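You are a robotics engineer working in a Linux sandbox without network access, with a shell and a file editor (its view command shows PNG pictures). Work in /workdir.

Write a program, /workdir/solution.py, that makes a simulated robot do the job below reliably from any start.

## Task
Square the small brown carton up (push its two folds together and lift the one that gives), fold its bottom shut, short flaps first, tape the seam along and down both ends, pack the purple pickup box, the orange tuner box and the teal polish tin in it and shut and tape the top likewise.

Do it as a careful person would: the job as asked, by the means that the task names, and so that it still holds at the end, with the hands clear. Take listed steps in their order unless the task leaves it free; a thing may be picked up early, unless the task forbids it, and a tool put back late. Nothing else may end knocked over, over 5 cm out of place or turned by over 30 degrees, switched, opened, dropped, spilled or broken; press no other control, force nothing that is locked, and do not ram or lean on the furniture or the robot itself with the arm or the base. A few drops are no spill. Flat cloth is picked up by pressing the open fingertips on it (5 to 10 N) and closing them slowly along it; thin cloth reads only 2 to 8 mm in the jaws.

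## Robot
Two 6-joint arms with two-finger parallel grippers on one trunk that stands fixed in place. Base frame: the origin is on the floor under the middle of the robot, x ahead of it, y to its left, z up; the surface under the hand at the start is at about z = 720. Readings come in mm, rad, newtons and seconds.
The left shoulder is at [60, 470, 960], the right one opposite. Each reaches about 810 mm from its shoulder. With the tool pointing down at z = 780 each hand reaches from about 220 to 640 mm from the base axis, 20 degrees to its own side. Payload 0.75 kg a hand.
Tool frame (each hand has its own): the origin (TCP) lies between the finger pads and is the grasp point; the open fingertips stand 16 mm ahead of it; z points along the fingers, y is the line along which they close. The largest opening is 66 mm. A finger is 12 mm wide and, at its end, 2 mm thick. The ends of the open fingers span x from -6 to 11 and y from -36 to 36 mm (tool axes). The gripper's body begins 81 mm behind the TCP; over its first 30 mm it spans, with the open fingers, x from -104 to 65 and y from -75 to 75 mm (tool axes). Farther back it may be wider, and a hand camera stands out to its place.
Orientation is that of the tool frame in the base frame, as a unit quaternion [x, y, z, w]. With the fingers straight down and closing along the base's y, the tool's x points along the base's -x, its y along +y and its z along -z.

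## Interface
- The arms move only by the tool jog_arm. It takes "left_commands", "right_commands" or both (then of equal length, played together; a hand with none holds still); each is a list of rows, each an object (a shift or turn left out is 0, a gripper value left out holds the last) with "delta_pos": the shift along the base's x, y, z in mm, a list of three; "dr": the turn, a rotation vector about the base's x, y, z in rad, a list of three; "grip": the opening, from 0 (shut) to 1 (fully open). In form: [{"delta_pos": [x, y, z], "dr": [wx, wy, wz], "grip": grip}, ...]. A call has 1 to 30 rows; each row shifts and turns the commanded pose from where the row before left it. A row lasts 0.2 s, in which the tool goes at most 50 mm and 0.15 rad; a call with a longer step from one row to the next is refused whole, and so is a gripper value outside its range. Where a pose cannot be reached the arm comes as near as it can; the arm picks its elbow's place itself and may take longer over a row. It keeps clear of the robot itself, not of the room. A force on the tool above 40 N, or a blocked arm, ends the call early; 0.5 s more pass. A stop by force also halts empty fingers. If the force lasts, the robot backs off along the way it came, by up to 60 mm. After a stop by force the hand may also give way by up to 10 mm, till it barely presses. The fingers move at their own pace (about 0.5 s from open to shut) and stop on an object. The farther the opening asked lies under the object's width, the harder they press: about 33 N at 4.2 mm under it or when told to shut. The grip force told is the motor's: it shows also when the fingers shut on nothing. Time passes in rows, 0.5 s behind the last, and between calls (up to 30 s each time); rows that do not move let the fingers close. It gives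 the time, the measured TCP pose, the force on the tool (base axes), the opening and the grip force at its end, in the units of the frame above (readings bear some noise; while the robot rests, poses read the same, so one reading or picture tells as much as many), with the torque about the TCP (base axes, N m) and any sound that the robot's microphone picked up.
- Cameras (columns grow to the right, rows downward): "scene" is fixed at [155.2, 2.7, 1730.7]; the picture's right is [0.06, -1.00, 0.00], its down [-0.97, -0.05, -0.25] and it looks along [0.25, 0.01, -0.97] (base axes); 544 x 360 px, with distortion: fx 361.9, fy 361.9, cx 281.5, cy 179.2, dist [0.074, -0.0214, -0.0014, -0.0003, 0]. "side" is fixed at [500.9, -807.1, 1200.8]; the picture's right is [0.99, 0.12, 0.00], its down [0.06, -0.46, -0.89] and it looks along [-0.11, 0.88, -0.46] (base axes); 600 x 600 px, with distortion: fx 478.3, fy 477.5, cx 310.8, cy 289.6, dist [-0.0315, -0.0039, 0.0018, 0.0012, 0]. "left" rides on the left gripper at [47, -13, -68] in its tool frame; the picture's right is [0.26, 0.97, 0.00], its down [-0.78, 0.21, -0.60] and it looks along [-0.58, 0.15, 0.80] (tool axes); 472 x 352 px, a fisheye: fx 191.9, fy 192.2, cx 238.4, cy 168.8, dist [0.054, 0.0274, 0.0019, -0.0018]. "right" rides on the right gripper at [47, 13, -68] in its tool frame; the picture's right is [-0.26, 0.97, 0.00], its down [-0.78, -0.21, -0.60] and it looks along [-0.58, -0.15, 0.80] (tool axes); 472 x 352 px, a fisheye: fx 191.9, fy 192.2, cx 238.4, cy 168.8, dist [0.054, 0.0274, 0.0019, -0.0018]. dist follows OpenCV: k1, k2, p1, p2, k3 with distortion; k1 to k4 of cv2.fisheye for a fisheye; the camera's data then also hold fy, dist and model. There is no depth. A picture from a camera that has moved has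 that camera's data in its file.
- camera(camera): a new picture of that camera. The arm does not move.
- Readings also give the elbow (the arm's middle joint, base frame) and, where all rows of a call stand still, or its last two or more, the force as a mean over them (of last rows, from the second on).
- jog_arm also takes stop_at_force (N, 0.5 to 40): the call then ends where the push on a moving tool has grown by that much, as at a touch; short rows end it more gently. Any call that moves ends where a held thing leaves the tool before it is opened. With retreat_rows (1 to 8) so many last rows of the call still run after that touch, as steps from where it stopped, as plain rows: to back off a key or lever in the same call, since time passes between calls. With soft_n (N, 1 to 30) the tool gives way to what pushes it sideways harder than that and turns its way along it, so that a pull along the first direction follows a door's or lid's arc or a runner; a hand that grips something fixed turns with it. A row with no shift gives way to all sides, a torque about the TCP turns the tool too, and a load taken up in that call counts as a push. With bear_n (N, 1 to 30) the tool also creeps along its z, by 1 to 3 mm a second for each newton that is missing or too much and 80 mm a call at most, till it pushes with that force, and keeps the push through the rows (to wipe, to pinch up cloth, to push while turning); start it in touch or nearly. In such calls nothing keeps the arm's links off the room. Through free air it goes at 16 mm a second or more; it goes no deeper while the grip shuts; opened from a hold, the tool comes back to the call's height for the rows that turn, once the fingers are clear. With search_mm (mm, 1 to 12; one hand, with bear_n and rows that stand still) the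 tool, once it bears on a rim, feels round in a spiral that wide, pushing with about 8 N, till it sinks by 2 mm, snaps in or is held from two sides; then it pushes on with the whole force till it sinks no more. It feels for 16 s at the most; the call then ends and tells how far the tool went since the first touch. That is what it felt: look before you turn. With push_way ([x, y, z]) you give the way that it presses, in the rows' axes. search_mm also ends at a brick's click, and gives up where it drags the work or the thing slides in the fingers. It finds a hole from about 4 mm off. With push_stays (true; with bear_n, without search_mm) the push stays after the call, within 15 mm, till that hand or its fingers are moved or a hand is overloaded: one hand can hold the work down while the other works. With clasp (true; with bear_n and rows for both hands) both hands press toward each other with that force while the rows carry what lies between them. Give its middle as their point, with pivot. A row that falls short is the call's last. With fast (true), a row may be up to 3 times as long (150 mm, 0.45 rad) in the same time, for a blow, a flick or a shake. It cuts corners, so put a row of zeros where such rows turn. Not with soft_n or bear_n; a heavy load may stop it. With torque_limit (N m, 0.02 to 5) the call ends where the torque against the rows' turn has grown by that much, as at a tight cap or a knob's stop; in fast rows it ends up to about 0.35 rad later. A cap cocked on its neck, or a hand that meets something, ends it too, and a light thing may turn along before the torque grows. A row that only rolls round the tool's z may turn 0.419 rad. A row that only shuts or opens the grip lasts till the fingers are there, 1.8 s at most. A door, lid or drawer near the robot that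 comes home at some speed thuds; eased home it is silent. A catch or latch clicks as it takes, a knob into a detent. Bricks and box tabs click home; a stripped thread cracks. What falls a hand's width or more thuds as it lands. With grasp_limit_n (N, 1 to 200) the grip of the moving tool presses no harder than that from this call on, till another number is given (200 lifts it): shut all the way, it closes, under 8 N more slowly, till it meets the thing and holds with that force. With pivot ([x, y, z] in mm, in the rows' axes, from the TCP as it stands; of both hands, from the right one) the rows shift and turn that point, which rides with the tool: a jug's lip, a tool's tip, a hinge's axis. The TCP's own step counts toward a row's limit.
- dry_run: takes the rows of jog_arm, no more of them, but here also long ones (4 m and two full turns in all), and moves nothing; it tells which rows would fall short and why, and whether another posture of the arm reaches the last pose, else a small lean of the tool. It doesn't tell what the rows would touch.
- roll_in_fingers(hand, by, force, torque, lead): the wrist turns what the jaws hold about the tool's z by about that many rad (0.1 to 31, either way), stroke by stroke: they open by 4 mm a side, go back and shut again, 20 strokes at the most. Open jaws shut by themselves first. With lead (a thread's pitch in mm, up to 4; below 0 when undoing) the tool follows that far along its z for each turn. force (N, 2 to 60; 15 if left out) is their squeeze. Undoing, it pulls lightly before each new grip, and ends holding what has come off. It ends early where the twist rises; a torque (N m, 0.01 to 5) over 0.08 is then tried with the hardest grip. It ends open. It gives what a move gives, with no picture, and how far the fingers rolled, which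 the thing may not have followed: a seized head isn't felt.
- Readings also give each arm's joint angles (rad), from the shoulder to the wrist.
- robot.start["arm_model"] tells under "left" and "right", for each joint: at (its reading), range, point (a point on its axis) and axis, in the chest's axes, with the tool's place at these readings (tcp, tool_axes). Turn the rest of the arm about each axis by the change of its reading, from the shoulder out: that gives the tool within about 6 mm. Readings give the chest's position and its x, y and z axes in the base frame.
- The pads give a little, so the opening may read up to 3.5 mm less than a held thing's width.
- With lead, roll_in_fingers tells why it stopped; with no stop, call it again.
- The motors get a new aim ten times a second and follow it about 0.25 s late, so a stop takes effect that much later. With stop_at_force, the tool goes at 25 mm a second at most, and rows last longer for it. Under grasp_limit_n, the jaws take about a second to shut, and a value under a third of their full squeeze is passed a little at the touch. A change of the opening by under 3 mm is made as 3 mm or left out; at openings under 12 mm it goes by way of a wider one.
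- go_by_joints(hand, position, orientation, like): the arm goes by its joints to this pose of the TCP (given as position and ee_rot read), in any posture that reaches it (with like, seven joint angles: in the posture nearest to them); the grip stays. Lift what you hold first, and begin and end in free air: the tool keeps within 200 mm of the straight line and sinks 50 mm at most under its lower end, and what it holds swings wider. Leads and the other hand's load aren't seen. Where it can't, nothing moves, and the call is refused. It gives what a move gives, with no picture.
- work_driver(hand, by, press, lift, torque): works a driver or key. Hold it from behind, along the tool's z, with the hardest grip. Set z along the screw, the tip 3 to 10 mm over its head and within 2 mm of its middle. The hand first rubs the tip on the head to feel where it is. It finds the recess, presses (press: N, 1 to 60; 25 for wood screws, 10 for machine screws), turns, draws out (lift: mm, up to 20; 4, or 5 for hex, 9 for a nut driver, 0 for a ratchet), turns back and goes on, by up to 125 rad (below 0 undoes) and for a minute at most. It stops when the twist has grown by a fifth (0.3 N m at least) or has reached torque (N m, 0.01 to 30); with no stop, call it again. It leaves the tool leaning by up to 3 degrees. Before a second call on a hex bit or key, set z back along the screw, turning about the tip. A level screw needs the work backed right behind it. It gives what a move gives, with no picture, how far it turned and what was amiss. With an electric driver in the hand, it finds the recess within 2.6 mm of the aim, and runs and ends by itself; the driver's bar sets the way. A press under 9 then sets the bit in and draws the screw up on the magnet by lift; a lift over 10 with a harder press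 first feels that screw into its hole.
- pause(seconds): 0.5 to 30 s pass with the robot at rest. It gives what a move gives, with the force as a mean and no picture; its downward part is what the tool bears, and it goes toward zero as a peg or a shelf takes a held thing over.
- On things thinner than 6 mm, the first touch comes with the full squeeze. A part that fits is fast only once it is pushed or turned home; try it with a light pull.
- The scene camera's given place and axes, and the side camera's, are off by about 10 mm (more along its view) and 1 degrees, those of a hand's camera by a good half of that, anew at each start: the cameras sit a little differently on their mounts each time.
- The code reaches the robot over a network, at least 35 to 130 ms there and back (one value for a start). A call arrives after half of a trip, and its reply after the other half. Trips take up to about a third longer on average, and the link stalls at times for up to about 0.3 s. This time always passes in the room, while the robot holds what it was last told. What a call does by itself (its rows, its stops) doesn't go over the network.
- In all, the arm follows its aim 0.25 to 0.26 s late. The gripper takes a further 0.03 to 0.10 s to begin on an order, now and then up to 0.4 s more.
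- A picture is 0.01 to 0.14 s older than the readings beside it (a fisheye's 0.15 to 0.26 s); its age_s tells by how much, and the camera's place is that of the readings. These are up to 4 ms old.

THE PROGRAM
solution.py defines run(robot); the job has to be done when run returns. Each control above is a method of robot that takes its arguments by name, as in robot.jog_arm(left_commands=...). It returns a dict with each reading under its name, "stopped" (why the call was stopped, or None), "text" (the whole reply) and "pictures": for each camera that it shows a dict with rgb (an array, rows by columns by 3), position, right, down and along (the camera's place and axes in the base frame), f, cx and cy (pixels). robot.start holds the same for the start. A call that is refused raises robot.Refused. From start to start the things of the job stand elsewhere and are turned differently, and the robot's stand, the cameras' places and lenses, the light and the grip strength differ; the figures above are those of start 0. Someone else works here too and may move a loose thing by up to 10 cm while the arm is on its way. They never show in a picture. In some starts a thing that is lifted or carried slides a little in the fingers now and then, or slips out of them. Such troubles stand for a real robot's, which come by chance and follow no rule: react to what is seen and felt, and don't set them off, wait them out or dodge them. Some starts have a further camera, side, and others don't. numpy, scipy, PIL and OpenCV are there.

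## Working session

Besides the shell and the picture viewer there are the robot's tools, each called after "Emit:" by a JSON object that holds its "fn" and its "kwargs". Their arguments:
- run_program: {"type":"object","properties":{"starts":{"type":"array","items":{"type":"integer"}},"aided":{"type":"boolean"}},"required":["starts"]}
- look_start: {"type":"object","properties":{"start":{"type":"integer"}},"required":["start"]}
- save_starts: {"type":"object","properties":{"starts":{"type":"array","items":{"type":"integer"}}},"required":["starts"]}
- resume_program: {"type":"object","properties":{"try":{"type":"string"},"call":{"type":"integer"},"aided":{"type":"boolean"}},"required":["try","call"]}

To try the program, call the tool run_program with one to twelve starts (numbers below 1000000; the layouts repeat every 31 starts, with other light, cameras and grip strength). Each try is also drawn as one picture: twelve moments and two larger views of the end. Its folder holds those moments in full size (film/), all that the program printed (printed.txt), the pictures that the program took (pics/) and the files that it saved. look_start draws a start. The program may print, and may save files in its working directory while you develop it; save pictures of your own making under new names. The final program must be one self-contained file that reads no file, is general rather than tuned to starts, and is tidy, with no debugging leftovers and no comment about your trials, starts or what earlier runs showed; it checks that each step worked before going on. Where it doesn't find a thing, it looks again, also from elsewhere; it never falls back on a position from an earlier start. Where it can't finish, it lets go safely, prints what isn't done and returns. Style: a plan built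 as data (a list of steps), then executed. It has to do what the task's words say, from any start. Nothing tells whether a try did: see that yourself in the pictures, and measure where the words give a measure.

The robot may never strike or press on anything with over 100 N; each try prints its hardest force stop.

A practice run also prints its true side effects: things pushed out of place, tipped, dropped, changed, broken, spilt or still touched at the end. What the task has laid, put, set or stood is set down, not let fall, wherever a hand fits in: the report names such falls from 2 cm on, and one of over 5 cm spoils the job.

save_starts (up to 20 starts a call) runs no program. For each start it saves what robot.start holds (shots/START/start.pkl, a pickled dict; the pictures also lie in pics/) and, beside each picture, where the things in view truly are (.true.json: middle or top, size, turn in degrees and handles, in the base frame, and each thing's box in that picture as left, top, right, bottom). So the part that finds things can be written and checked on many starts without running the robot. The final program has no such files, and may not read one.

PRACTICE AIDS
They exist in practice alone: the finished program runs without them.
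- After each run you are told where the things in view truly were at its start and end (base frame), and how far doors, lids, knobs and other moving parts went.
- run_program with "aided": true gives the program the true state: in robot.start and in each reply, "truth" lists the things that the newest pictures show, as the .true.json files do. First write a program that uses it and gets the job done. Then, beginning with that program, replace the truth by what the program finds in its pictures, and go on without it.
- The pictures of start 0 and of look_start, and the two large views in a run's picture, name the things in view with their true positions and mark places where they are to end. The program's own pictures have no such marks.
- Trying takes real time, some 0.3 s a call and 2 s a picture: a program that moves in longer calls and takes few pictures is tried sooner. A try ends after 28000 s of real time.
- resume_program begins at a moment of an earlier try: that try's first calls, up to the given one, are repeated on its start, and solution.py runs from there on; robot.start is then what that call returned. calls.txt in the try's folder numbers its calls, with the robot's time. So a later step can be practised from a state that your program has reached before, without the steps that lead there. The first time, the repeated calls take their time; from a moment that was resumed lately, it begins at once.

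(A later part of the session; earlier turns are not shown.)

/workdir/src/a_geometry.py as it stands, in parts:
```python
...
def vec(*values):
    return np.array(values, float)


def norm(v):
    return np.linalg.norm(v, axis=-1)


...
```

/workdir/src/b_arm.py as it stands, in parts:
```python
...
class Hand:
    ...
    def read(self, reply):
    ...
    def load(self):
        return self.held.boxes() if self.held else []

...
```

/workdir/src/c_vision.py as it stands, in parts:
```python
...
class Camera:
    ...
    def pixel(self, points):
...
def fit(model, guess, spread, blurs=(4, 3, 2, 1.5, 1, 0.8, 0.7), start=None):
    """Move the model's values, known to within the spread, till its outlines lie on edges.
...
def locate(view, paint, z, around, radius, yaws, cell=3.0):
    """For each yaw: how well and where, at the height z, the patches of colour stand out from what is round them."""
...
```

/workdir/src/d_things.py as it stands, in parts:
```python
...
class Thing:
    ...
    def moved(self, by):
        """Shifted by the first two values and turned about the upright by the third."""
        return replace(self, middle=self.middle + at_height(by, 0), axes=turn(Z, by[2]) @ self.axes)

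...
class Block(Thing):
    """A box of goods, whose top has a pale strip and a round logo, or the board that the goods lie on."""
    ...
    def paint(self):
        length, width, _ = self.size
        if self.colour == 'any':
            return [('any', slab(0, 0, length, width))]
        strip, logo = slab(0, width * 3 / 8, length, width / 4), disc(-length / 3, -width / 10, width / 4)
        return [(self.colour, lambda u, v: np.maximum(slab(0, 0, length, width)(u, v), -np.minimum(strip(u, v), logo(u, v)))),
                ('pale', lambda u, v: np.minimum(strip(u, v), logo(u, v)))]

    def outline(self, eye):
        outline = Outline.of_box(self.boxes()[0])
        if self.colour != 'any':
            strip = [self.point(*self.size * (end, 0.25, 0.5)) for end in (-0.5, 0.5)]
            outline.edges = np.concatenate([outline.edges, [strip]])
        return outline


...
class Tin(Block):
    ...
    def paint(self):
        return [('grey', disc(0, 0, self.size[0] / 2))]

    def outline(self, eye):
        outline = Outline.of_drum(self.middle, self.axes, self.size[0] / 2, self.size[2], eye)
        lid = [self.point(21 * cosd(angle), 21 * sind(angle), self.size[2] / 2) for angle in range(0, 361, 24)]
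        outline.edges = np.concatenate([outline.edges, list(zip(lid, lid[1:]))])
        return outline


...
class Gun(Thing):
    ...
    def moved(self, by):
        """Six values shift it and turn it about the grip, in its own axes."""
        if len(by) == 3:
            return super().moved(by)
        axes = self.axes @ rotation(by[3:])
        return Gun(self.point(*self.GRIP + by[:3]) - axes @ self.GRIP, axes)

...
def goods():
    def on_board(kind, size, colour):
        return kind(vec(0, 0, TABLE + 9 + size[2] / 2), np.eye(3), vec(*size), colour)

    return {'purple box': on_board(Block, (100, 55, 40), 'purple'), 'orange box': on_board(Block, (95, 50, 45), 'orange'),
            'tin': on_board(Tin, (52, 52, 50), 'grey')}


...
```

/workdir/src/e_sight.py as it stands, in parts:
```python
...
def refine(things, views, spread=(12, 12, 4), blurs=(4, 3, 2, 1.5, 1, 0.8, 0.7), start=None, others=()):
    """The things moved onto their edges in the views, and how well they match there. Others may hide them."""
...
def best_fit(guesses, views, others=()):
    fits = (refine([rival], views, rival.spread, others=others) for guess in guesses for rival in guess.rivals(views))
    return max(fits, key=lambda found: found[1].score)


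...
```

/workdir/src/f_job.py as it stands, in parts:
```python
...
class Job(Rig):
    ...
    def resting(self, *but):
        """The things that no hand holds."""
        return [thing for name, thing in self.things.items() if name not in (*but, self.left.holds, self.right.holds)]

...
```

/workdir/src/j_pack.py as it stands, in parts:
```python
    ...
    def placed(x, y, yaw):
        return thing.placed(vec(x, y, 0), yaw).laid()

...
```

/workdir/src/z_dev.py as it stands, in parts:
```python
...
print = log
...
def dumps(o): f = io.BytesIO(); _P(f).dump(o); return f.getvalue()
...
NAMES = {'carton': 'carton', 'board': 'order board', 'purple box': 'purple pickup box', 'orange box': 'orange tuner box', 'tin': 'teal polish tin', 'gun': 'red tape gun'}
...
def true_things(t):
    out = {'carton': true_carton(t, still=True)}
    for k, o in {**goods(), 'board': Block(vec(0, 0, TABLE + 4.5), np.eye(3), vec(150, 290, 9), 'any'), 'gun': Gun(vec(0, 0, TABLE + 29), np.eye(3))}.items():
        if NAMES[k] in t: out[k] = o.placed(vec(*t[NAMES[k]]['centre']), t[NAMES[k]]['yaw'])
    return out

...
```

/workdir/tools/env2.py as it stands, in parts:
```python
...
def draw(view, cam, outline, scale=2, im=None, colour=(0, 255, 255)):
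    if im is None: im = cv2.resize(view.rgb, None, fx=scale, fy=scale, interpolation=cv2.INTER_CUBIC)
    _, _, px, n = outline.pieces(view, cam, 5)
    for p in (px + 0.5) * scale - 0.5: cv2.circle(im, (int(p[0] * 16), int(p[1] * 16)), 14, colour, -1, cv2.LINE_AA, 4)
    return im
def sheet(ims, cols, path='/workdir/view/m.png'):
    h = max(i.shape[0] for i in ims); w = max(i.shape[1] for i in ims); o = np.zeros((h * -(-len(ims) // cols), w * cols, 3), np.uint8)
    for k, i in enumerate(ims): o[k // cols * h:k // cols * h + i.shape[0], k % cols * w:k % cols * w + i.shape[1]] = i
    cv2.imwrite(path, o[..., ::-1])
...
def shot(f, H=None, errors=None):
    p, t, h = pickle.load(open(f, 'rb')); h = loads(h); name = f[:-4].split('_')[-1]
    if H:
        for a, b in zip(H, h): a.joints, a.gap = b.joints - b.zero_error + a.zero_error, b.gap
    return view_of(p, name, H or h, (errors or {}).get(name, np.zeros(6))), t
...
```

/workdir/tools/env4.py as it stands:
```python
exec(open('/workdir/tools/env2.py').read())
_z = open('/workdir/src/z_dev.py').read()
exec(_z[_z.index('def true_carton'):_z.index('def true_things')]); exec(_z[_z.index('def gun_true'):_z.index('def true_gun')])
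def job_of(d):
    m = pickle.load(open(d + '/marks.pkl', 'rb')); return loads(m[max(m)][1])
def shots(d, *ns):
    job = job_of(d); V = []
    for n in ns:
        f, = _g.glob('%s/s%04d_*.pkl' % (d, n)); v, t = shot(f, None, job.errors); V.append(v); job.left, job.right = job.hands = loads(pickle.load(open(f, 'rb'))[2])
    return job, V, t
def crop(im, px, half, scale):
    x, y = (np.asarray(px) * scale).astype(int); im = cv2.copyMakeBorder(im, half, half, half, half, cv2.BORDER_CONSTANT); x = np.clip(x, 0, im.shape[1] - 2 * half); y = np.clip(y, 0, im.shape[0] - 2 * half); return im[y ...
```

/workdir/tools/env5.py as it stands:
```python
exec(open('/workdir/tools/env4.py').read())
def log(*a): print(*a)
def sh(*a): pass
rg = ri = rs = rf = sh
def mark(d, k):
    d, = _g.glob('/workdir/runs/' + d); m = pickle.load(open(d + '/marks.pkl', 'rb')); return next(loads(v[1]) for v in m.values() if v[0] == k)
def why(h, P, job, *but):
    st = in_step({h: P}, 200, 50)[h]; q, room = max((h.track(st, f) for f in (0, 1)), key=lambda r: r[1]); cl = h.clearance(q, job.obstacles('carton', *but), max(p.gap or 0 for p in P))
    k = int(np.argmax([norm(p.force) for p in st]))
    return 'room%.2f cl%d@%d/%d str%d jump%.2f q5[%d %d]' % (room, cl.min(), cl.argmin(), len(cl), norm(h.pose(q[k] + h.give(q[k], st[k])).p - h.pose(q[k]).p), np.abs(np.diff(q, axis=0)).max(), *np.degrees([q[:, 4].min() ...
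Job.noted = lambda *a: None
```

```bash
cd /workdir; awk '$1>=415' runs/093_start120/log.txt | cut -c1-200 | head -40; cat src/j_pack.py
```

```text
418  look carton m0.58 n204 err [-1 -1 1] th0 [0 -1 0 5] C[377 -52 772] d-73 th87
418 == 8 pack the purple box t812
424  look carton m0.59 n156 err [-1 -2 1] th0 [0 0 1 5] C[377 -52 772] d-73 th87
428 near l e[12 4 5] f[-2 6 3] o40 r e[0 -7 -4] f[-2 -5 1] o41 C[379 -52 772] d-74 th87
429 shoved l e[15 7 -1] f[-4 13 4] o40 r e[4 -10 -3] f[-1 -8 1] o42 C[424 -191 773] d-56 th87
437  look carton m0.57 n222 err [-2 -1 0] th0 [0 0 0 2] C[422 -189 772] d-57 th87
441  look carton m0.60 n117 err [-1 0 0] th0 [0 0 0 2] C[422 -189 772] d-57 th87 B[0 90 90 90]
445 near l e[3 5 3] f[-5 8 3] o40 r e[3 -7 -3] f[-2 -3 2] o41 C[425 -184 772] d-57 th87
446 shoved l e[9 7 0] f[3 5 0] o40 r e[4 -8 -3] f[-1 -6 0] o42 C[425 -188 772] d-53 th87
452  look carton m0.56 n221 err [-1 -1 0] th0 [-1 0 1 1] C[424 -187 772] d-54 th87
456  look purple m0.78 n51 err [-3 1 0]
460  look purple m0.75 n51 err [-3 1 0]
460  spot [340 45 230] 180 12 0 0.26
465  look purple m0.81 n89 err [-1 2 0]
467  look purple m0.70 n85 err [-2 3 0]
471 astride l e[1 2 5] f[-4 3 1] o66 in [0 -4 18] C [-204 275] z [729.0, 769.0] tilt 0 dy0 C[424 -188] d-54 
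472 held l e[3 0 5] f[0 -1 3] o54 in [1 -1 17] C [-203 278] z [729.0, 769.0] tilt 0 dy0 C[424 -188] d-54 
476 low l e[2 0 0] f[1 -4 -5] o54 in [3 0 17] C [-237 76] z [729.0, 774.0] tilt 3 dy0 C[424 -188] d-54 
479 down l e[2 -2 3] f[-4 6 4] o54 in [3 0 17] C [-238 77] z [720.0, 762.0] tilt 2 dy-1 C[424 -188] d-54 
480 open l e[4 -1 1] f[0 -1 0] o66 in [4 1 16] C [-238 77] z [720.0, 760.0] tilt 0 dy-1 C[424 -188] d-54 
486  look purple m0.74 n34 err [-1 1 1]
490  look purple m0.78 n34 err [0 1 1]
496  look purple m0.23 n117 err [0 1 1]
496 pack the purple box: the purple box has moved
496 TROUBLE [('pack', 2506), ('pick', 2399), ('check', 1391)] 
501  l e[-1 -2 8] f[1 0 1] r e[-6 -3 -15] f[-2 -4 1] C[424 -188 772] d-54 th87
507  look carton m0.56 n222 err [-1 -1 0] th0 [0 0 1 2] C[424 -187 772] d-54 th87
511  look purple m0.73 n34 err [-1 1 1]
515  look purple m0.74 n34 err [0 1 1]
521  look purple m0.25 n116 err [0 1 0]
521 pack the purple box: the purple box has moved
521 TROUBLE [('pack', 2506), ('pick', 2399), ('check', 1391)] 
526  l e[3 -1 8] f[0 0 0] r e[-6 -4 -13] f[-1 -2 1] C[424 -188 772] d-54 th87
532  look carton m0.57 n223 err [-1 0 0] th0 [0 0 1 2] C[424 -188 772] d-54 th87
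536  look purple m0.74 n34 err [-1 1 1]
540  look purple m0.74 n34 err [-1 1 1]
546  look purple m0.25 n115 err [0 1 1]
546 pack the purple box: the purple box has moved
546 TROUBLE [('pack', 2506), ('pick', 2399), ('check', 1391)] 
551  l e[3 -1 8] f[0 0 0] r e[-6 -3 -13] f[-2 -4 0] C[424 -188 772] d-54 th87


# ---------------------------------------------------------------------------------------------------------------------
# Turning the carton over and packing it
# ---------------------------------------------------------------------------------------------------------------------
TURNING, PACKING = (385, -125, -70), (418, -195, -52)
AXLE, FLOOR, CARRYING, STOWING_TILT = 60, TABLE + 2 * CARD, TABLE + 245, 24
SLOTS = {'purple box': 54, 'orange box': -54, 'tin': 0}


def clasping(carton, stance, height, angle, back, push):
    """The left tip, on which the carton turns, and the right fingers, which turn it by its other end wall."""
    along, middle = carton.axes[:, 0], at_height(carton.middle, TABLE + height)
    half = along * (LONG / 2 + CARD + back)
    driver = turn(along, angle) @ aim(carton.yaw + 180, 90 - 12 * cosd(angle), 180)
    return (Pose.touching(middle - half + Z * 8, aim(carton.yaw + stance[0], stance[1]), TIP_HIGH, 0, along * push),
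            Pose.touching(middle + half, driver, TIP, 40, -along * push))


def turning(carton, stance):
    start = 2 * LONG_HINGE + FLAP - AXLE
    return [clasping(carton, stance, *stage) for stage in (
        (start + 60, 0, 45, 0), (start, 0, 25, 0), (start, 0, 4, 0), (start, 0, 0, 13),
        *((180, angle, 0, 13) for angle in range(0, 181, 15)),
        (AXLE + 35, 180, 0, 13), (AXLE, 180, 0, 13), (AXLE, 180, 0, 1), (AXLE + 4, 180, 30, 0), (AXLE + 150, 180, 45, 0))]


def turning_site(job):
    """The least cost of turning the carton over, and the place for it."""
    def cost(place):
        carton = standing_carton(*place, BOTTOM)
        return (job.effort(job.both(turning(carton, (-15, 54))), 'carton') + lack(room_for(carton, job.obstacles('carton')), 36)
                + job.effort({hand: [cornering(carton, hand, 52, 45)] for hand in job.hands}, 'carton')
                + norm(np.subtract(place, TURNING) / (400, 400, 100)))

    return minimise(cost, (385, 345), (-125, -80, -35), (-70, -54))


def turn_over(job):
    def stance_for(carton):
        return min(((round(job.effort(job.both(turning(carton, stance)), 'carton'), 1), stance)
                    for stance in product((-15, -25, 0, 15), (54, 48, 60))), key=lambda found: found[0])

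    if job.carton.upper_end == TOP:
        return
    bring(job, *with_gun_aside(job, turning_site)[1])
    stance = stance_for(job.carton)[1]
    for hand, path in job.both(turning(job.carton, stance)).items():
        job.reach(hand, path, 'carton')
    carton = job.check('carton', *job.hands)
    _, ready, near, clasped, lifted, *rolls, low, down, eased, back, clear = turning(carton, stance)
    job.settle(job.both([ready]))
    job.move(job.both([near, clasped]), speed=25)
    sh(job, 'clasped %s' % (stance,), *job.hands)
    job.move(job.both([lifted]), speed=50)
    sh(job, 'lifted', *job.hands)
    job.move(job.both(rolls), spin=28)
    sh(job, 'rolled', *job.hands)
    job.move(job.both([low]), speed=50)
    sh(job, 'low', *job.hands)
    job.move(job.both([down]), speed=20)
    sh(job, 'down', *job.hands)
    job.move(job.both([eased]), speed=30)
    sh(job, 'eased', *job.hands)
    job.move(job.both([back, clear]), speed=70)
    job.things['carton'] = standing_carton(*carton.middle[:2], carton.yaw, TOP)
    job.see('carton')


def astride(thing, side, tilt, ahead=0, depth=8):
    """Open fingers across a box or a tin, with the tool tilted along it or so far to the side of that."""
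    return Pose(thing.middle + heading(thing.yaw + side) * ahead + Z * (thing.size[2] / 2 - depth), aim(thing.yaw + side, tilt), JAWS)


def leaning(grip, lean):
    return grip.turned(np.cross(grip.R[:, 1], Z), lean, grip.p - Z * 8)


def holding(held, thing):
    """The hand's pose that brings the thing in it to this place."""
    R = thing.axes @ held.axes.T
    return Pose(thing.middle - R @ held.middle, R)


def sides_of(thing):
    return range(0, 360, 20 if isinstance(thing, Tin) else 180)


def packing_grip(thing, side):
    """The hand has to keep to the carton's far wall, so it takes a box off its middle."""
    return astride(thing, side, STOWING_TILT, -2 if isinstance(thing, Tin) else 21, min(9, thing.size[2] - 35))


def stowed(carton, along, height, lean=0):
    """The hand's pose in the carton, so far along it, so high above the table and leaning so far toward that end."""
    far = heading(carton.yaw + 90)
    return Pose(at_height(carton.middle + carton.axes[:, 0] * along + far * 28, TABLE + height),
                turn(far, -lean) @ aim(carton.yaw + 90, STOWING_TILT))


def stowing(carton, grip, slot):
    """From the grip to as deep in the carton as the hand fits: in its middle, but a little toward the slot."""
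    end = stowed(carton, slot / 4, 51)
    return [replace(pose, p=at_height(pose.p, CARRYING), gap=None) for pose in (grip, end)] + [end + Z * 60, end]


def beside_carton(job, hand, grip):
    """The cost of coming to a grip near the carton, or near the end of the arm's reach."""
    near = np.array([hand.joints_near(grip.back(distance), hand.joints) for distance in (0, 32, 65)])
    return 3 * lack(hand.clearance(near, [job.carton.hull()]).min(), 30) + 2 * lack(585 - hand.span(grip), 50)


def carrying_effort(job, hand, name, grip, path):
    """The cost of taking the thing by the grip and going along the path."""
    inside = [other for other in SLOTS if packed(job, other)]
    return strain(hand, [grip.back(65), grip, *path], job.obstacles(name, 'carton', *inside))[0] + beside_carton(job, hand, grip)


def best_packing(job, name, thing):
    """The least cost at which the right hand packs the thing from where it is, and the side from which it grips."""
    def cost(side):
        grip = packing_grip(thing, side)
        return carrying_effort(job, job.right, name, grip, stowing(job.carton, grip, SLOTS[name]))

    outward = azimuth(thing.middle - job.right.shoulder) - thing.yaw
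    side = min(sides_of(thing), key=lambda side: abs(wrap(side - outward)))
    return cost(side), side


def pick(job, hand, name, gripping, force, lean=0):
    """Take a box or the tin, after a last look with the hand's own camera. Leaning pads bring it into line with them."""
    job.check(name, hand)
    job.look(name, job.views(hand, fixed=()))
    thing = job.things[name]
    level = gripping(thing)
    grip = leaning(level, lean)
    job.settle({hand: grip.back(32)}, within=1.5, speed=70)
    job.move({hand: grip}, speed=40)
    ri(job, 'astride', hand, name)
    if hand.miss[2] > 7:
        raise Trouble(f'a finger has landed on the {name}')
    job.grasp(hand, name, thing.size[1] - 6, thing.size[1] + 4, force)
    held, hand.source = thing.within(hand.at), hand.at
    hand.held = replace(held, middle=held.middle * (1, 0, 1), axes=thing.within(level).axes)
    ri(job, 'held', hand, name)


def set_down(job, hand, name, end):
    job.settle({hand: end + Z * 12}, speed=60)
    ri(job, 'low', hand, name)
    job.touch(hand, -Z, 12)
    job.shift({hand: -Z * 3}, speed=15)
    ri(job, 'down', hand, name)
    job.things[name] = hand.held.carried(hand.at).laid()
    job.let_go(hand, JAWS)
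    ri(job, 'open', hand, name)


def pass_on(job, name):
    """The left hand sets the thing on a free spot of the table, turned as the right hand needs it."""
    def placed(x, y, yaw):
        return thing.placed(vec(x, y, 0), yaw).laid()

    def path(grip, held, goal):
        return [replace(grip + Z * 62, gap=None), holding(held, goal) + Z * 75, holding(held, goal)]

    def spot_cost(values):
        goal = placed(*values)
        return (best_packing(job, name, goal)[0] + carrying_effort(job, hand, name, astride(goal, 180, 0), [])
                + lack(room_for(goal, [PLATE, job.carton.hull(), *job.obstacles(name, 'carton')]), 25))

    def cost(choice):
        yaw, side, tilt, lean = choice
        level = astride(thing, side, tilt)
        grip = leaning(level, lean)
        way = path(grip, thing.within(level), placed(x, y, yaw))
        return (carrying_effort(job, hand, name, grip, way) + beside_carton(job, hand, way[-1])
                + abs(tilt) / 200 + abs(lean) / 30 + abs(wrap(yaw - thing.yaw)) / 3000)

    hand, thing = job.left, job.things[name]
    _, (x, y, yaw) = minimise(spot_cost, range(250, 440, 45), range(-60, 100, 35), (50, 75))
    yaws, leans = (range(0, 360, 60), [0]) if isinstance(thing, Tin) else ((yaw, yaw + 180), (0, 6, -6, 12, -12))
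    yaw, side, tilt, lean = min(product(yaws, sides_of(thing), (0, 12, -12, 24, -24), leans), key=cost)
    log('  spot', np.round([x, y, yaw]), side, tilt, lean, '%.2f' % cost((yaw, side, tilt, lean)))
    level = astride(thing, side, tilt)
    grip = leaning(level, lean)
    job.reach(hand, [grip.back(65), grip, *path(grip, thing.within(level), placed(x, y, yaw))], name, 'carton')
    pick(job, hand, name, lambda thing: astride(thing, side, tilt), 14, lean)
    *over, end = path(hand.goal, hand.held, placed(x, y, yaw))
    job.move({hand: over}, speed=120)
    set_down(job, hand, name, end)
    job.shift({hand: Z * 60}, speed=90)
    job.find_again(name)


def packed(job, name):
    return job.carton.hull().distance(job.things[name].middle) < -15


def still_packed(job, name):
    """Whether the thing shows in the carton, or else is nowhere to be seen beside it."""
    if not packed(job, name):
        return False
    job.park()
    views = job.views(fixed=['scene'])
    if not job.look(name, views):
        job.spot_in(views, name, job.things[name].laid(), job.carton.middle, 300)
    return packed(job, name)


def shove_to_end(job, name):
    """Take the box anew by its upper edge and slide it to its end, leaning so as to stay clear of the short flap."""
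    hand, thing = job.right, job.things[name]
    grip = replace(hand.goal, p=at_height(hand.at.p, FLOOR + thing.size[2] + 2))
    held = thing.within(grip)
    job.settle({hand: grip}, within=1.5, speed=30)
    job.grasp(hand, name, thing.size[1] - 6, thing.size[1] + 4, 15)
    ri(job, 'again', hand, name)
    end = stowed(job.carton, SLOTS[name], 65, 17 * np.sign(SLOTS[name]))
    job.move({hand: [grip + Z * 10, end]}, speed=30, spin=10)
    ri(job, 'at end', hand, name)
    job.things[name] = held.carried(hand.at).laid(FLOOR)
    job.let_go(hand, JAWS)
    ri(job, 'open', hand, name)
    job.shift({hand: -end.R[:, 2] * 20 + Z * 12}, speed=50)


def pack(job, name):
    hand = job.right
    if still_packed(job, name):
        return
    bring(job, *PACKING)
    if best_packing(job, name, job.find_again(name))[0] > 0.9:
        pass_on(job, name)
    thing, along = job.things[name], SLOTS[name]
    side = best_packing(job, name, thing)[1]
    grip = packing_grip(thing, side)
    job.reach(hand, [grip.back(65), grip, *stowing(job.carton, grip, along)], 'carton', *SLOTS)
    pick(job, hand, name, lambda thing: packing_grip(thing, side), 200)
    high, over, inside, end = stowing(job.carton, hand.goal, along)
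    job.move({hand: [high, over]}, speed=120)
    job.settle({hand: over + -Z * 20})
    ri(job, 'over', hand, name)
    job.settle({hand: inside}, speed=60)
    ri(job, 'inside', hand, name)
    job.touch(hand, -Z, 60, 0, 6)
    ri(job, 'down', hand, name)
    job.things[name] = hand.held.carried(hand.at).laid(FLOOR)
    job.let_go(hand, min(JAWS, thing.size[1] + 12))
    ri(job, 'open', hand, name)
    if along and hand.at.p[2] < end.p[2] + 22:
        shove_to_end(job, name)
    job.move({hand: [inside, over]}, speed=70)
    job.see('carton')
    if not still_packed(job, name):
        raise Trouble(f'the {name} is not in the carton')
```

```bash
cd /workdir; ls runs/093_start120 | grep -E "s04(8|9)"; cat > tools/t_pk.py <<'E'
exec(open('/workdir/tools/env5.py').read())
d='/workdir/runs/093_start120'
job,V,t=shots(d,494,495,496)
T=true_things(t); g=T['purple box']; g.middle+=job.shift0; g.middle[2]=740
(f,),r=best_fit([g],V,job.resting('purple box','board')); print(f.middle-g.middle,r.score,r.match,r.count,r.values)
for v in V:
    (f,),r=best_fit([g],[v],job.resting('purple box','board')); print(v.name,f.middle-g.middle,r.score,r.match,r.count)
ims=[crop(draw(v,v.camera,g.outline(v.camera.place),2),v.camera.pixel(g.middle),280,2) for v in V]
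sheet(ims,3)
E
python3 tools/t_pk.py
```

```text
s0484_scene.pkl
s0485_side.pkl
s0486_left.pkl
s0488_scene.pkl
s0489_side.pkl
s0490_left.pkl
s0494_scene.pkl
s0495_side.pkl
s0496_right.pkl
s0498_scene.pkl
s0499_side.pkl
[0. 0. 0.] 0.0 0.0 0 [0. 0. 0. 0. 0. 0. 0. 0. 0. 0. 0. 0. 0. 0. 0. 0. 0. 0. 0. 0. 0.]
scene [0. 0. 0.] 0.0 0.0 0
side [0. 0. 0.] 0.0 0.0 0
right [0. 0. 0.] 0.0 0.0 0
```

```bash
cd /workdir; sed -i "s/^T=true_things(t);/T=true_things(t); job.things['carton']=job.carton.placed(T['carton'].middle+job.shift0,T['carton'].yaw);/" tools/t_pk.py; python3 tools/t_pk.py
```

```text
[ 0.8 -1.   0. ] -6.803144296986613 0.3189216545482469 120 [ 0.8 -1.  -0.   0.   0.   0.   0.   0.   0.   0.   0.   0.   0.   0.   0.   0.1 -0.6 -1.6  0.2 -0.3 -0. ]
scene [0. 0. 0.] 0.0 0.0 0
side [0.8 0.  0. ] 3.1432235728001228 0.9918563564618429 3
right [ 0.8 -0.4  0. ] -24.63330755655585 0.2473501767232993 114
```

View /workdir/view/m.png

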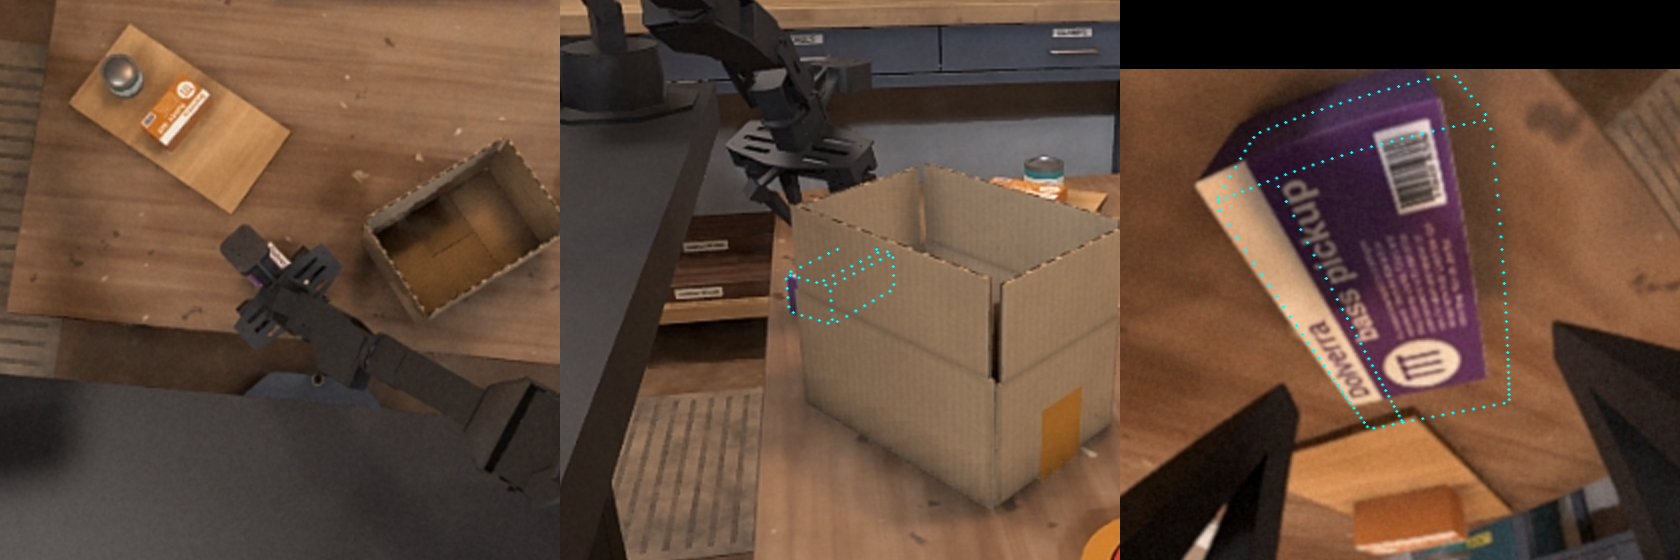

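```bash
cd /workdir; cat > tools/t_near.py <<'E'
exec(open('/workdir/tools/env5.py').read())
import re
rows=[]; cache=[]
for d in sorted(_g.glob('/workdir/runs/09[23]_*')+_g.glob('/workdir/runs/08[234]_*')):
    try: job=job_of(d)
    except Exception as e: continue
    L=open(d+'/log.txt').read().split('\n'); last=-9
    for l in L:
        m=re.match(r'(\d+)\s+look (purple|orange) m([\d.]+) n(\d+)',l)
        if not m or int(m[4])<60: continue
        n=int(m[1]); f=_g.glob('%s/s%04d_[lr]*.pkl'%(d,n))
        if not f: continue
        v,t=shot(f[0],None,job.errors); name=m[2]+' box'; T=t[NAMES[name]]
        g=goods()[name].placed(vec(*T['centre'])+job.shift0,T['yaw']); g.middle[2]=T['centre'][2]
        if norm(v.camera.place-g.middle)>190 or n-last<4: continue
        last=n
        g=max((g,g.moved([0,0,180])),key=lambda g: locate(v,g.paint(),g.middle[2]+g.size[2]/2,g.middle,12,[g.yaw],2.5)[0][0])
        cache.append((d[-12:],n,f[0],g,job.errors,float(m[3])))
open('/workdir/dev/near.pkl','wb').write(pickle.dumps([(a,b,c,(g.middle,g.axes,g.size,g.colour),e,m) for a,b,c,g,e,m in cache]))
print(len(cache))
E
python3 tools/t_near.py
cat > tools/t_near2.py <<'E'
exec(open('/workdir/tools/env5.py').read())
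C=pickle.load(open('/workdir/dev/near.pkl','rb')); R=[]
for d,n,f,g,e,m in C[int(sys.argv[1])::2]:
    v,t=shot(f,None,e); g=Block(*g); out=[]
    for k,(gs,bl) in enumerate((([g],None),([g],(9,7,5,4,3,2,1.5,1,0.8,0.7)),([g.moved([x,y,0]) for x,y in product((0,-6,6),repeat=2)],None))):
        t0=time.time()
        (o,),r=max((refine([q],[v],q.spread,**({'blurs':bl} if bl else {})) for q in gs),key=lambda z:z[1].score); out.append((r.match,norm(o.middle-g.middle),o.middle,time.time()-t0))
    R.append([x[0] for x in out]+[x[3] for x in out])
    if max(x[0] for x in out)-min(x[0] for x in out)>0.04 or out[2][0]<0.45: print(d,n,v.name,m,*['%.2f/%.0f'%x[:2] for x in out])
print(np.mean(R,0).round(3).tolist(),len(R))
E
(python3 tools/t_near2.py 0 > /tmp/a0 &  python3 tools/t_near2.py 1 > /tmp/a1; wait); cat /tmp/a0 /tmp/a1
```

```text
195
/082_start39 530 left 0.72 0.44/3 0.71/3 0.70/3
/082_start39 589 left 0.51 0.38/4 0.46/5 0.46/5
/082_start45 563 right 0.53 0.39/1 0.41/2 0.39/1
/083_start58 506 left 0.74 0.49/1 0.58/7 0.59/7
/083_start61 567 left 0.67 0.58/4 0.71/7 0.72/7
/083_start61 611 right 0.8 0.44/1 0.69/4 0.67/9
/083_start62 867 right 0.36 0.48/2 0.58/2 0.48/2
/083_start62 947 right 0.34 0.29/2 0.53/2 0.36/6
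/084_start67 571 right 0.78 0.32/1 0.45/3 0.59/4
/084_start68 526 right 0.39 0.25/2 0.34/3 0.36/8
/084_start70 483 right 0.79 0.30/2 0.55/3 0.41/8
/084_start72 477 left 0.77 0.70/2 0.70/2 0.74/2
/084_start75 520 left 0.7 0.64/2 0.63/2 0.67/2
/084_start77 529 right 0.53 0.38/2 0.41/2 0.38/2
/092_start67 660 right 0.18 0.35/2 0.40/3 0.53/4
/092_start97 487 left 0.76 0.46/1 0.46/1 0.50/6
/092_start99 474 left 0.65 0.57/1 0.57/1 0.70/6
/092_start99 544 left 0.62 0.47/1 0.46/1 0.54/3
093_start118 577 right 0.65 0.50/3 0.56/3 0.50/3
093_start120 496 right 0.23 0.25/1 0.31/2 0.45/5
093_start120 546 right 0.25 0.26/1 0.31/2 0.41/5
/093_start95 601 left 0.64 0.42/2 0.39/2 0.42/2
/093_start96 564 right 0.42 0.22/1 0.25/2 0.30/7
[0.604, 0.622, 0.631, 0.013, 0.02, 0.105] 98
/082_start39 557 right 0.74 0.43/1 0.43/1 0.49/7
/082_start44 570 right 0.74 0.48/0 0.50/0 0.57/8
/082_start49 602 right 0.81 0.63/2 0.57/7 0.63/2
/082_start52 478 right 0.75 0.71/3 0.78/4 0.76/4
/083_start58 469 right 0.78 0.43/4 0.46/4 0.50/8
/083_start61 527 right 0.85 0.35/1 0.67/3 0.60/7
/083_start61 592 right 0.17 0.43/2 0.45/2 0.61/4
/084_start67 539 left 0.84 0.60/1 0.58/1 0.78/5
/084_start68 496 left 0.76 0.48/1 0.56/5 0.56/5
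/084_start74 692 right 0.57 0.41/1 0.39/2 0.41/8
/084_start75 481 right 0.73 0.39/3 0.73/3 0.54/4
/084_start75 549 right 0.13 0.20/3 0.77/5 0.74/6
/084_start75 604 right 0.61 0.29/3 0.38/4 0.66/4
/084_start76 591 right 0.63 0.41/1 0.43/1 0.41/1
/084_start78 495 left 0.75 0.73/2 0.72/2 0.77/2
/084_start78 566 left 0.55 0.47/2 0.47/2 0.55/2
092_start100 598 right 0.45 0.51/3 0.47/3 0.55/4
092_start114 495 right 0.69 0.56/3 0.44/1 0.56/4
092_start117 556 right 0.52 0.43/1 0.44/2 0.43/1
/092_start67 547 right 0.78 0.37/1 0.45/4 0.56/5
/092_start67 685 left 0.66 0.49/4 0.60/4 0.67/4
/092_start67 748 right 0.47 0.32/0 0.30/1 0.41/6
/092_start71 964 right 0.69 0.54/2 0.49/2 0.54/2
/092_start99 504 right 0.77 0.41/0 0.41/0 0.55/7
093_start109 523 right 0.62 0.48/1 0.52/2 0.48/1
093_start118 476 left 0.8 0.19/1 0.26/2 0.78/6
093_start118 546 left 0.62 0.28/3 0.33/4 0.54/6
093_start118 609 left 0.61 0.59/3 0.67/4 0.59/3
093_start120 521 right 0.25 0.29/1 0.26/1 0.44/5
093_start120 572 right 0.28 0.27/1 0.28/2 0.44/5
[0.536, 0.552, 0.579, 0.013, 0.02, 0.108] 97
```

```bash
cd /workdir; cat > tools/t_near2.py <<'E'
exec(open('/workdir/tools/env5.py').read())
def refine2(g,v,wob,blurs=(4, 3, 2, 1.5, 1, 0.8, 0.7)):
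    def model(x):
        return [(v,v.camera.moved(x[3:]),g.moved(x[:3]).outline(v.camera.place))]
    r=fit(model,np.zeros(9),np.r_[g.spread,wob],blurs); return g.moved(r.values[:3]),r
def painted(g,v):
    s,yaw,p=max(locate(v,g.paint(),g.middle[2]+g.size[2]/2,g.middle,18,g.yaw+np.arange(-6,7,2),1.0),key=lambda p:p[0]); return g.placed(p,yaw)
C=pickle.load(open('/workdir/dev/near.pkl','rb')); R=[]
for d,n,f,g,e,m in C[int(sys.argv[1])::2]:
    v,t=shot(f,None,e); g=Block(*g); out=[]; G=[g.moved([x,y,0]) for x,y in product((0,-6,6),repeat=2)]; G5=[g.moved([x,y,0]) for x,y in product((0,-4,4,8,-8),repeat=2)]; P=[painted(g,v)]
    W=[0,0,4,0,0,0]; N=[0]*6
    for gs,w in ((G,N),(G,W),(P,N),(P,W),(G5+P,W)):
        t0=time.time()
        o,r=max((refine2(q,v,w) for q in gs),key=lambda z:z[1].score); out.append((r.match,norm(o.middle-g.middle),r.values[5],o.middle))
    R.append([x[0] for x in out]+[norm(x[3]-out[-1][3]) for x in out])
    if max(x[0] for x in out)-min(x[0] for x in out[1::2])>0.1 or out[-1][0]<0.45: print(d,n,v.name,m,*['%.2f/%.0f/%.0f'%x[:3] for x in out])
print(np.mean(R,0).round(3).tolist(),len(R), (np.array(R)[:,5:]>3).sum(0))
E
(python3 tools/t_near2.py 0 > /tmp/a0 &  python3 tools/t_near2.py 1 > /tmp/a1; wait); cat /tmp/a0 /tmp/a1
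```

```text
/084_start68 595 right 0.32 0.59/3/0 0.54/3/-0 0.57/3/0 0.64/3/5 0.65/3/5
/084_start70 483 right 0.79 0.41/8/0 0.76/2/2 0.47/4/0 0.65/3/2 0.76/2/2
/084_start75 573 left 0.64 0.74/1/0 0.75/1/-0 0.48/19/0 0.51/20/-1 0.76/1/-0
093_start120 496 right 0.23 0.45/5/0 0.54/5/3 0.26/17/0 0.42/16/2 0.42/16/2
093_start120 546 right 0.25 0.41/5/0 0.51/5/3 0.26/17/0 0.38/16/2 0.42/10/4
/093_start96 564 right 0.42 0.30/7/0 0.32/6/5 0.26/12/0 0.23/12/2 0.36/7/3
[0.631, 0.705, 0.624, 0.698, 0.716, 1.254, 0.626, 1.209, 0.774, 0.0] 98 [11  5  4  4  0]
/082_start44 570 right 0.74 0.57/8/0 0.56/9/1 0.67/3/0 0.72/3/1 0.72/3/1
/082_start52 536 right 0.64 0.74/4/0 0.59/4/2 0.73/4/0 0.60/4/2 0.64/4/3
/083_start58 469 right 0.78 0.50/8/0 0.63/9/3 0.50/4/0 0.73/4/3 0.77/4/3
/083_start61 592 right 0.17 0.61/4/0 0.61/9/5 0.36/26/0 0.36/26/-1 0.68/4/0
/084_start70 523 left 0.46 0.46/4/0 0.43/4/1 0.43/4/0 0.43/4/1 0.43/4/1
/084_start71 514 right 0.77 0.54/2/0 0.72/3/4 0.44/3/0 0.57/2/4 0.77/3/4
/084_start74 624 right 0.66 0.50/2/0 0.67/2/3 0.49/3/0 0.54/2/3 0.67/2/3
/084_start75 481 right 0.73 0.54/4/0 0.60/7/1 0.69/3/0 0.83/3/1 0.83/3/1
/084_start75 549 right 0.13 0.74/6/0 0.72/6/-1 0.84/5/0 0.84/5/-1 0.86/5/-0
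092_start105 551 right 0.78 0.45/2/0 0.81/2/3 0.45/2/0 0.59/1/3 0.81/2/3
/092_start71 892 right 0.78 0.56/1/0 0.75/3/4 0.48/2/0 0.60/2/4 0.77/3/4
093_start115 559 right 0.64 0.52/3/0 0.61/4/2 0.52/3/0 0.52/4/2 0.62/4/2
093_start118 609 left 0.61 0.59/3/0 0.51/3/1 0.66/4/0 0.64/4/2 0.64/4/2
093_start120 521 right 0.25 0.44/5/0 0.50/5/3 0.24/17/0 0.39/16/2 0.39/16/2
093_start120 572 right 0.28 0.44/5/0 0.48/5/3 0.30/16/0 0.41/16/2 0.41/16/2
[0.579, 0.673, 0.563, 0.663, 0.689, 1.812, 0.86, 1.374, 0.555, 0.0] 97 [11  9  7  4  0]
```

```bash
cd /workdir; cat > tools/t_near3.py <<'E'
exec(open('/workdir/tools/env5.py').read())
def refine2(g,v,wob,blurs=(4, 3, 2, 1.5, 1, 0.8, 0.7)):
    def model(x):
        return [(v,v.camera.moved(x[3:]),g.moved(x[:3]).outline(v.camera.place))]
    r=fit(model,np.zeros(9),np.r_[g.spread,wob],blurs); return g.moved(r.values[:3]),r
C=pickle.load(open('/workdir/dev/near.pkl','rb')); ims=[]
for d,n,f,g,e,m in C:
    if (d[-8:],n) not in (('start120',496),('_start96',564),('_start61',592),('_start70',523)): continue
    v,t=shot(f,None,e); g=Block(*g); G5=[g.moved([x,y,0]) for x,y in product((0,-4,4,8,-8),repeat=2)]
    for w in ([0,0,4,0,0,0],[0,0,5,2,2,0]):
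        o,r=max((refine2(q,v,w) for q in G5),key=lambda z:z[1].score); print(d,n,r.match,r.score,r.count,(o.middle-g.middle),r.values, np.degrees(v.hand.zero_error), v.hand.mount_error)
        cam=v.camera.moved(r.values[3:]); ims.append(crop(draw(v,cam,o.outline(cam.place),2),cam.pixel(g.middle),230,2))
sheet(ims[0::2]+ims[1::2],4)
E
python3 tools/t_near3.py
```

```text
/083_start61 592 0.6828051357772833 42.00258521317727 65 [ 3.7 -1.6  0. ] [-0.3 -1.6 -0.6  0.   0.   0.2  0.   0.   0. ] [-1.2 -0.7  0.8  1.6  1.4 -2.7] [-2.2 -6.5  4.   0.1 -0.7  0. ]
/083_start61 592 0.7476075990354951 48.12508634527016 66 [ 5.3 -2.4  0. ] [ 1.3 -2.4 -0.4  0.   0.  -1.2 -0.5 -0.8  0. ] [-1.2 -0.7  0.8  1.6  1.4 -2.7] [-2.2 -6.5  4.   0.1 -0.7  0. ]
/084_start70 523 0.4409235113511724 16.500074082027254 80 [-3.7  1.   0. ] [ 0.3 -3.  -0.4  0.   0.   1.6  0.   0.   0. ] [-1.1 -0.1  0.2 -0.3  1.6  0.6] [ 5.4  0.6 -9.5 -0.3  0.1 -0.1]
/084_start70 523 0.45122391870607464 19.93661795016813 80 [-10.4   1.8   0. ] [-6.4  5.8  0.2  0.   0.   2.6  0.6  2.6  0. ] [-1.1 -0.1  0.2 -0.3  1.6  0.6] [ 5.4  0.6 -9.5 -0.3  0.1 -0.1]
093_start120 496 0.439848140808254 15.762775292148344 113 [-3.4 -4.1  0. ] [ 0.6 -0.1  0.4  0.   0.  -2.   0.   0.   0. ] [ 1.4  0.9 -1.  -2.6 -2.8 -0. ] [-0.2 -1.8 13.7  0.2 -0.3  0. ]
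093_start120 496 0.4626890791022977 26.926646467026085 111 [ 3.6 -7.   0. ] [ 3.6 -3.   1.2  0.   0.   1.1 -2.5 -2.1  0. ] [ 1.4  0.9 -1.  -2.6 -2.8 -0. ] [-0.2 -1.8 13.7  0.2 -0.3  0. ]
/093_start96 564 0.3618782560318437 -2.075927471943091 96 [ 1.7 -6.8  0. ] [1.7 1.2 0.4 0.  0.  3.3 0.  0.  0. ] [ 0.9  0.  -0.2 -1.5 -0.3 -0.8] [ 8.7  0.9  0.5 -0.2 -0.8 -0. ]
/093_start96 564 0.4006282154492678 6.143501686659669 97 [ 3.8 -9.5  0. ] [ 3.8 -5.5 -1.6  0.   0.  -0.1 -3.2 -1.9  0. ] [ 0.9  0.  -0.2 -1.5 -0.3 -0.8] [ 8.7  0.9  0.5 -0.2 -0.8 -0. ]
```

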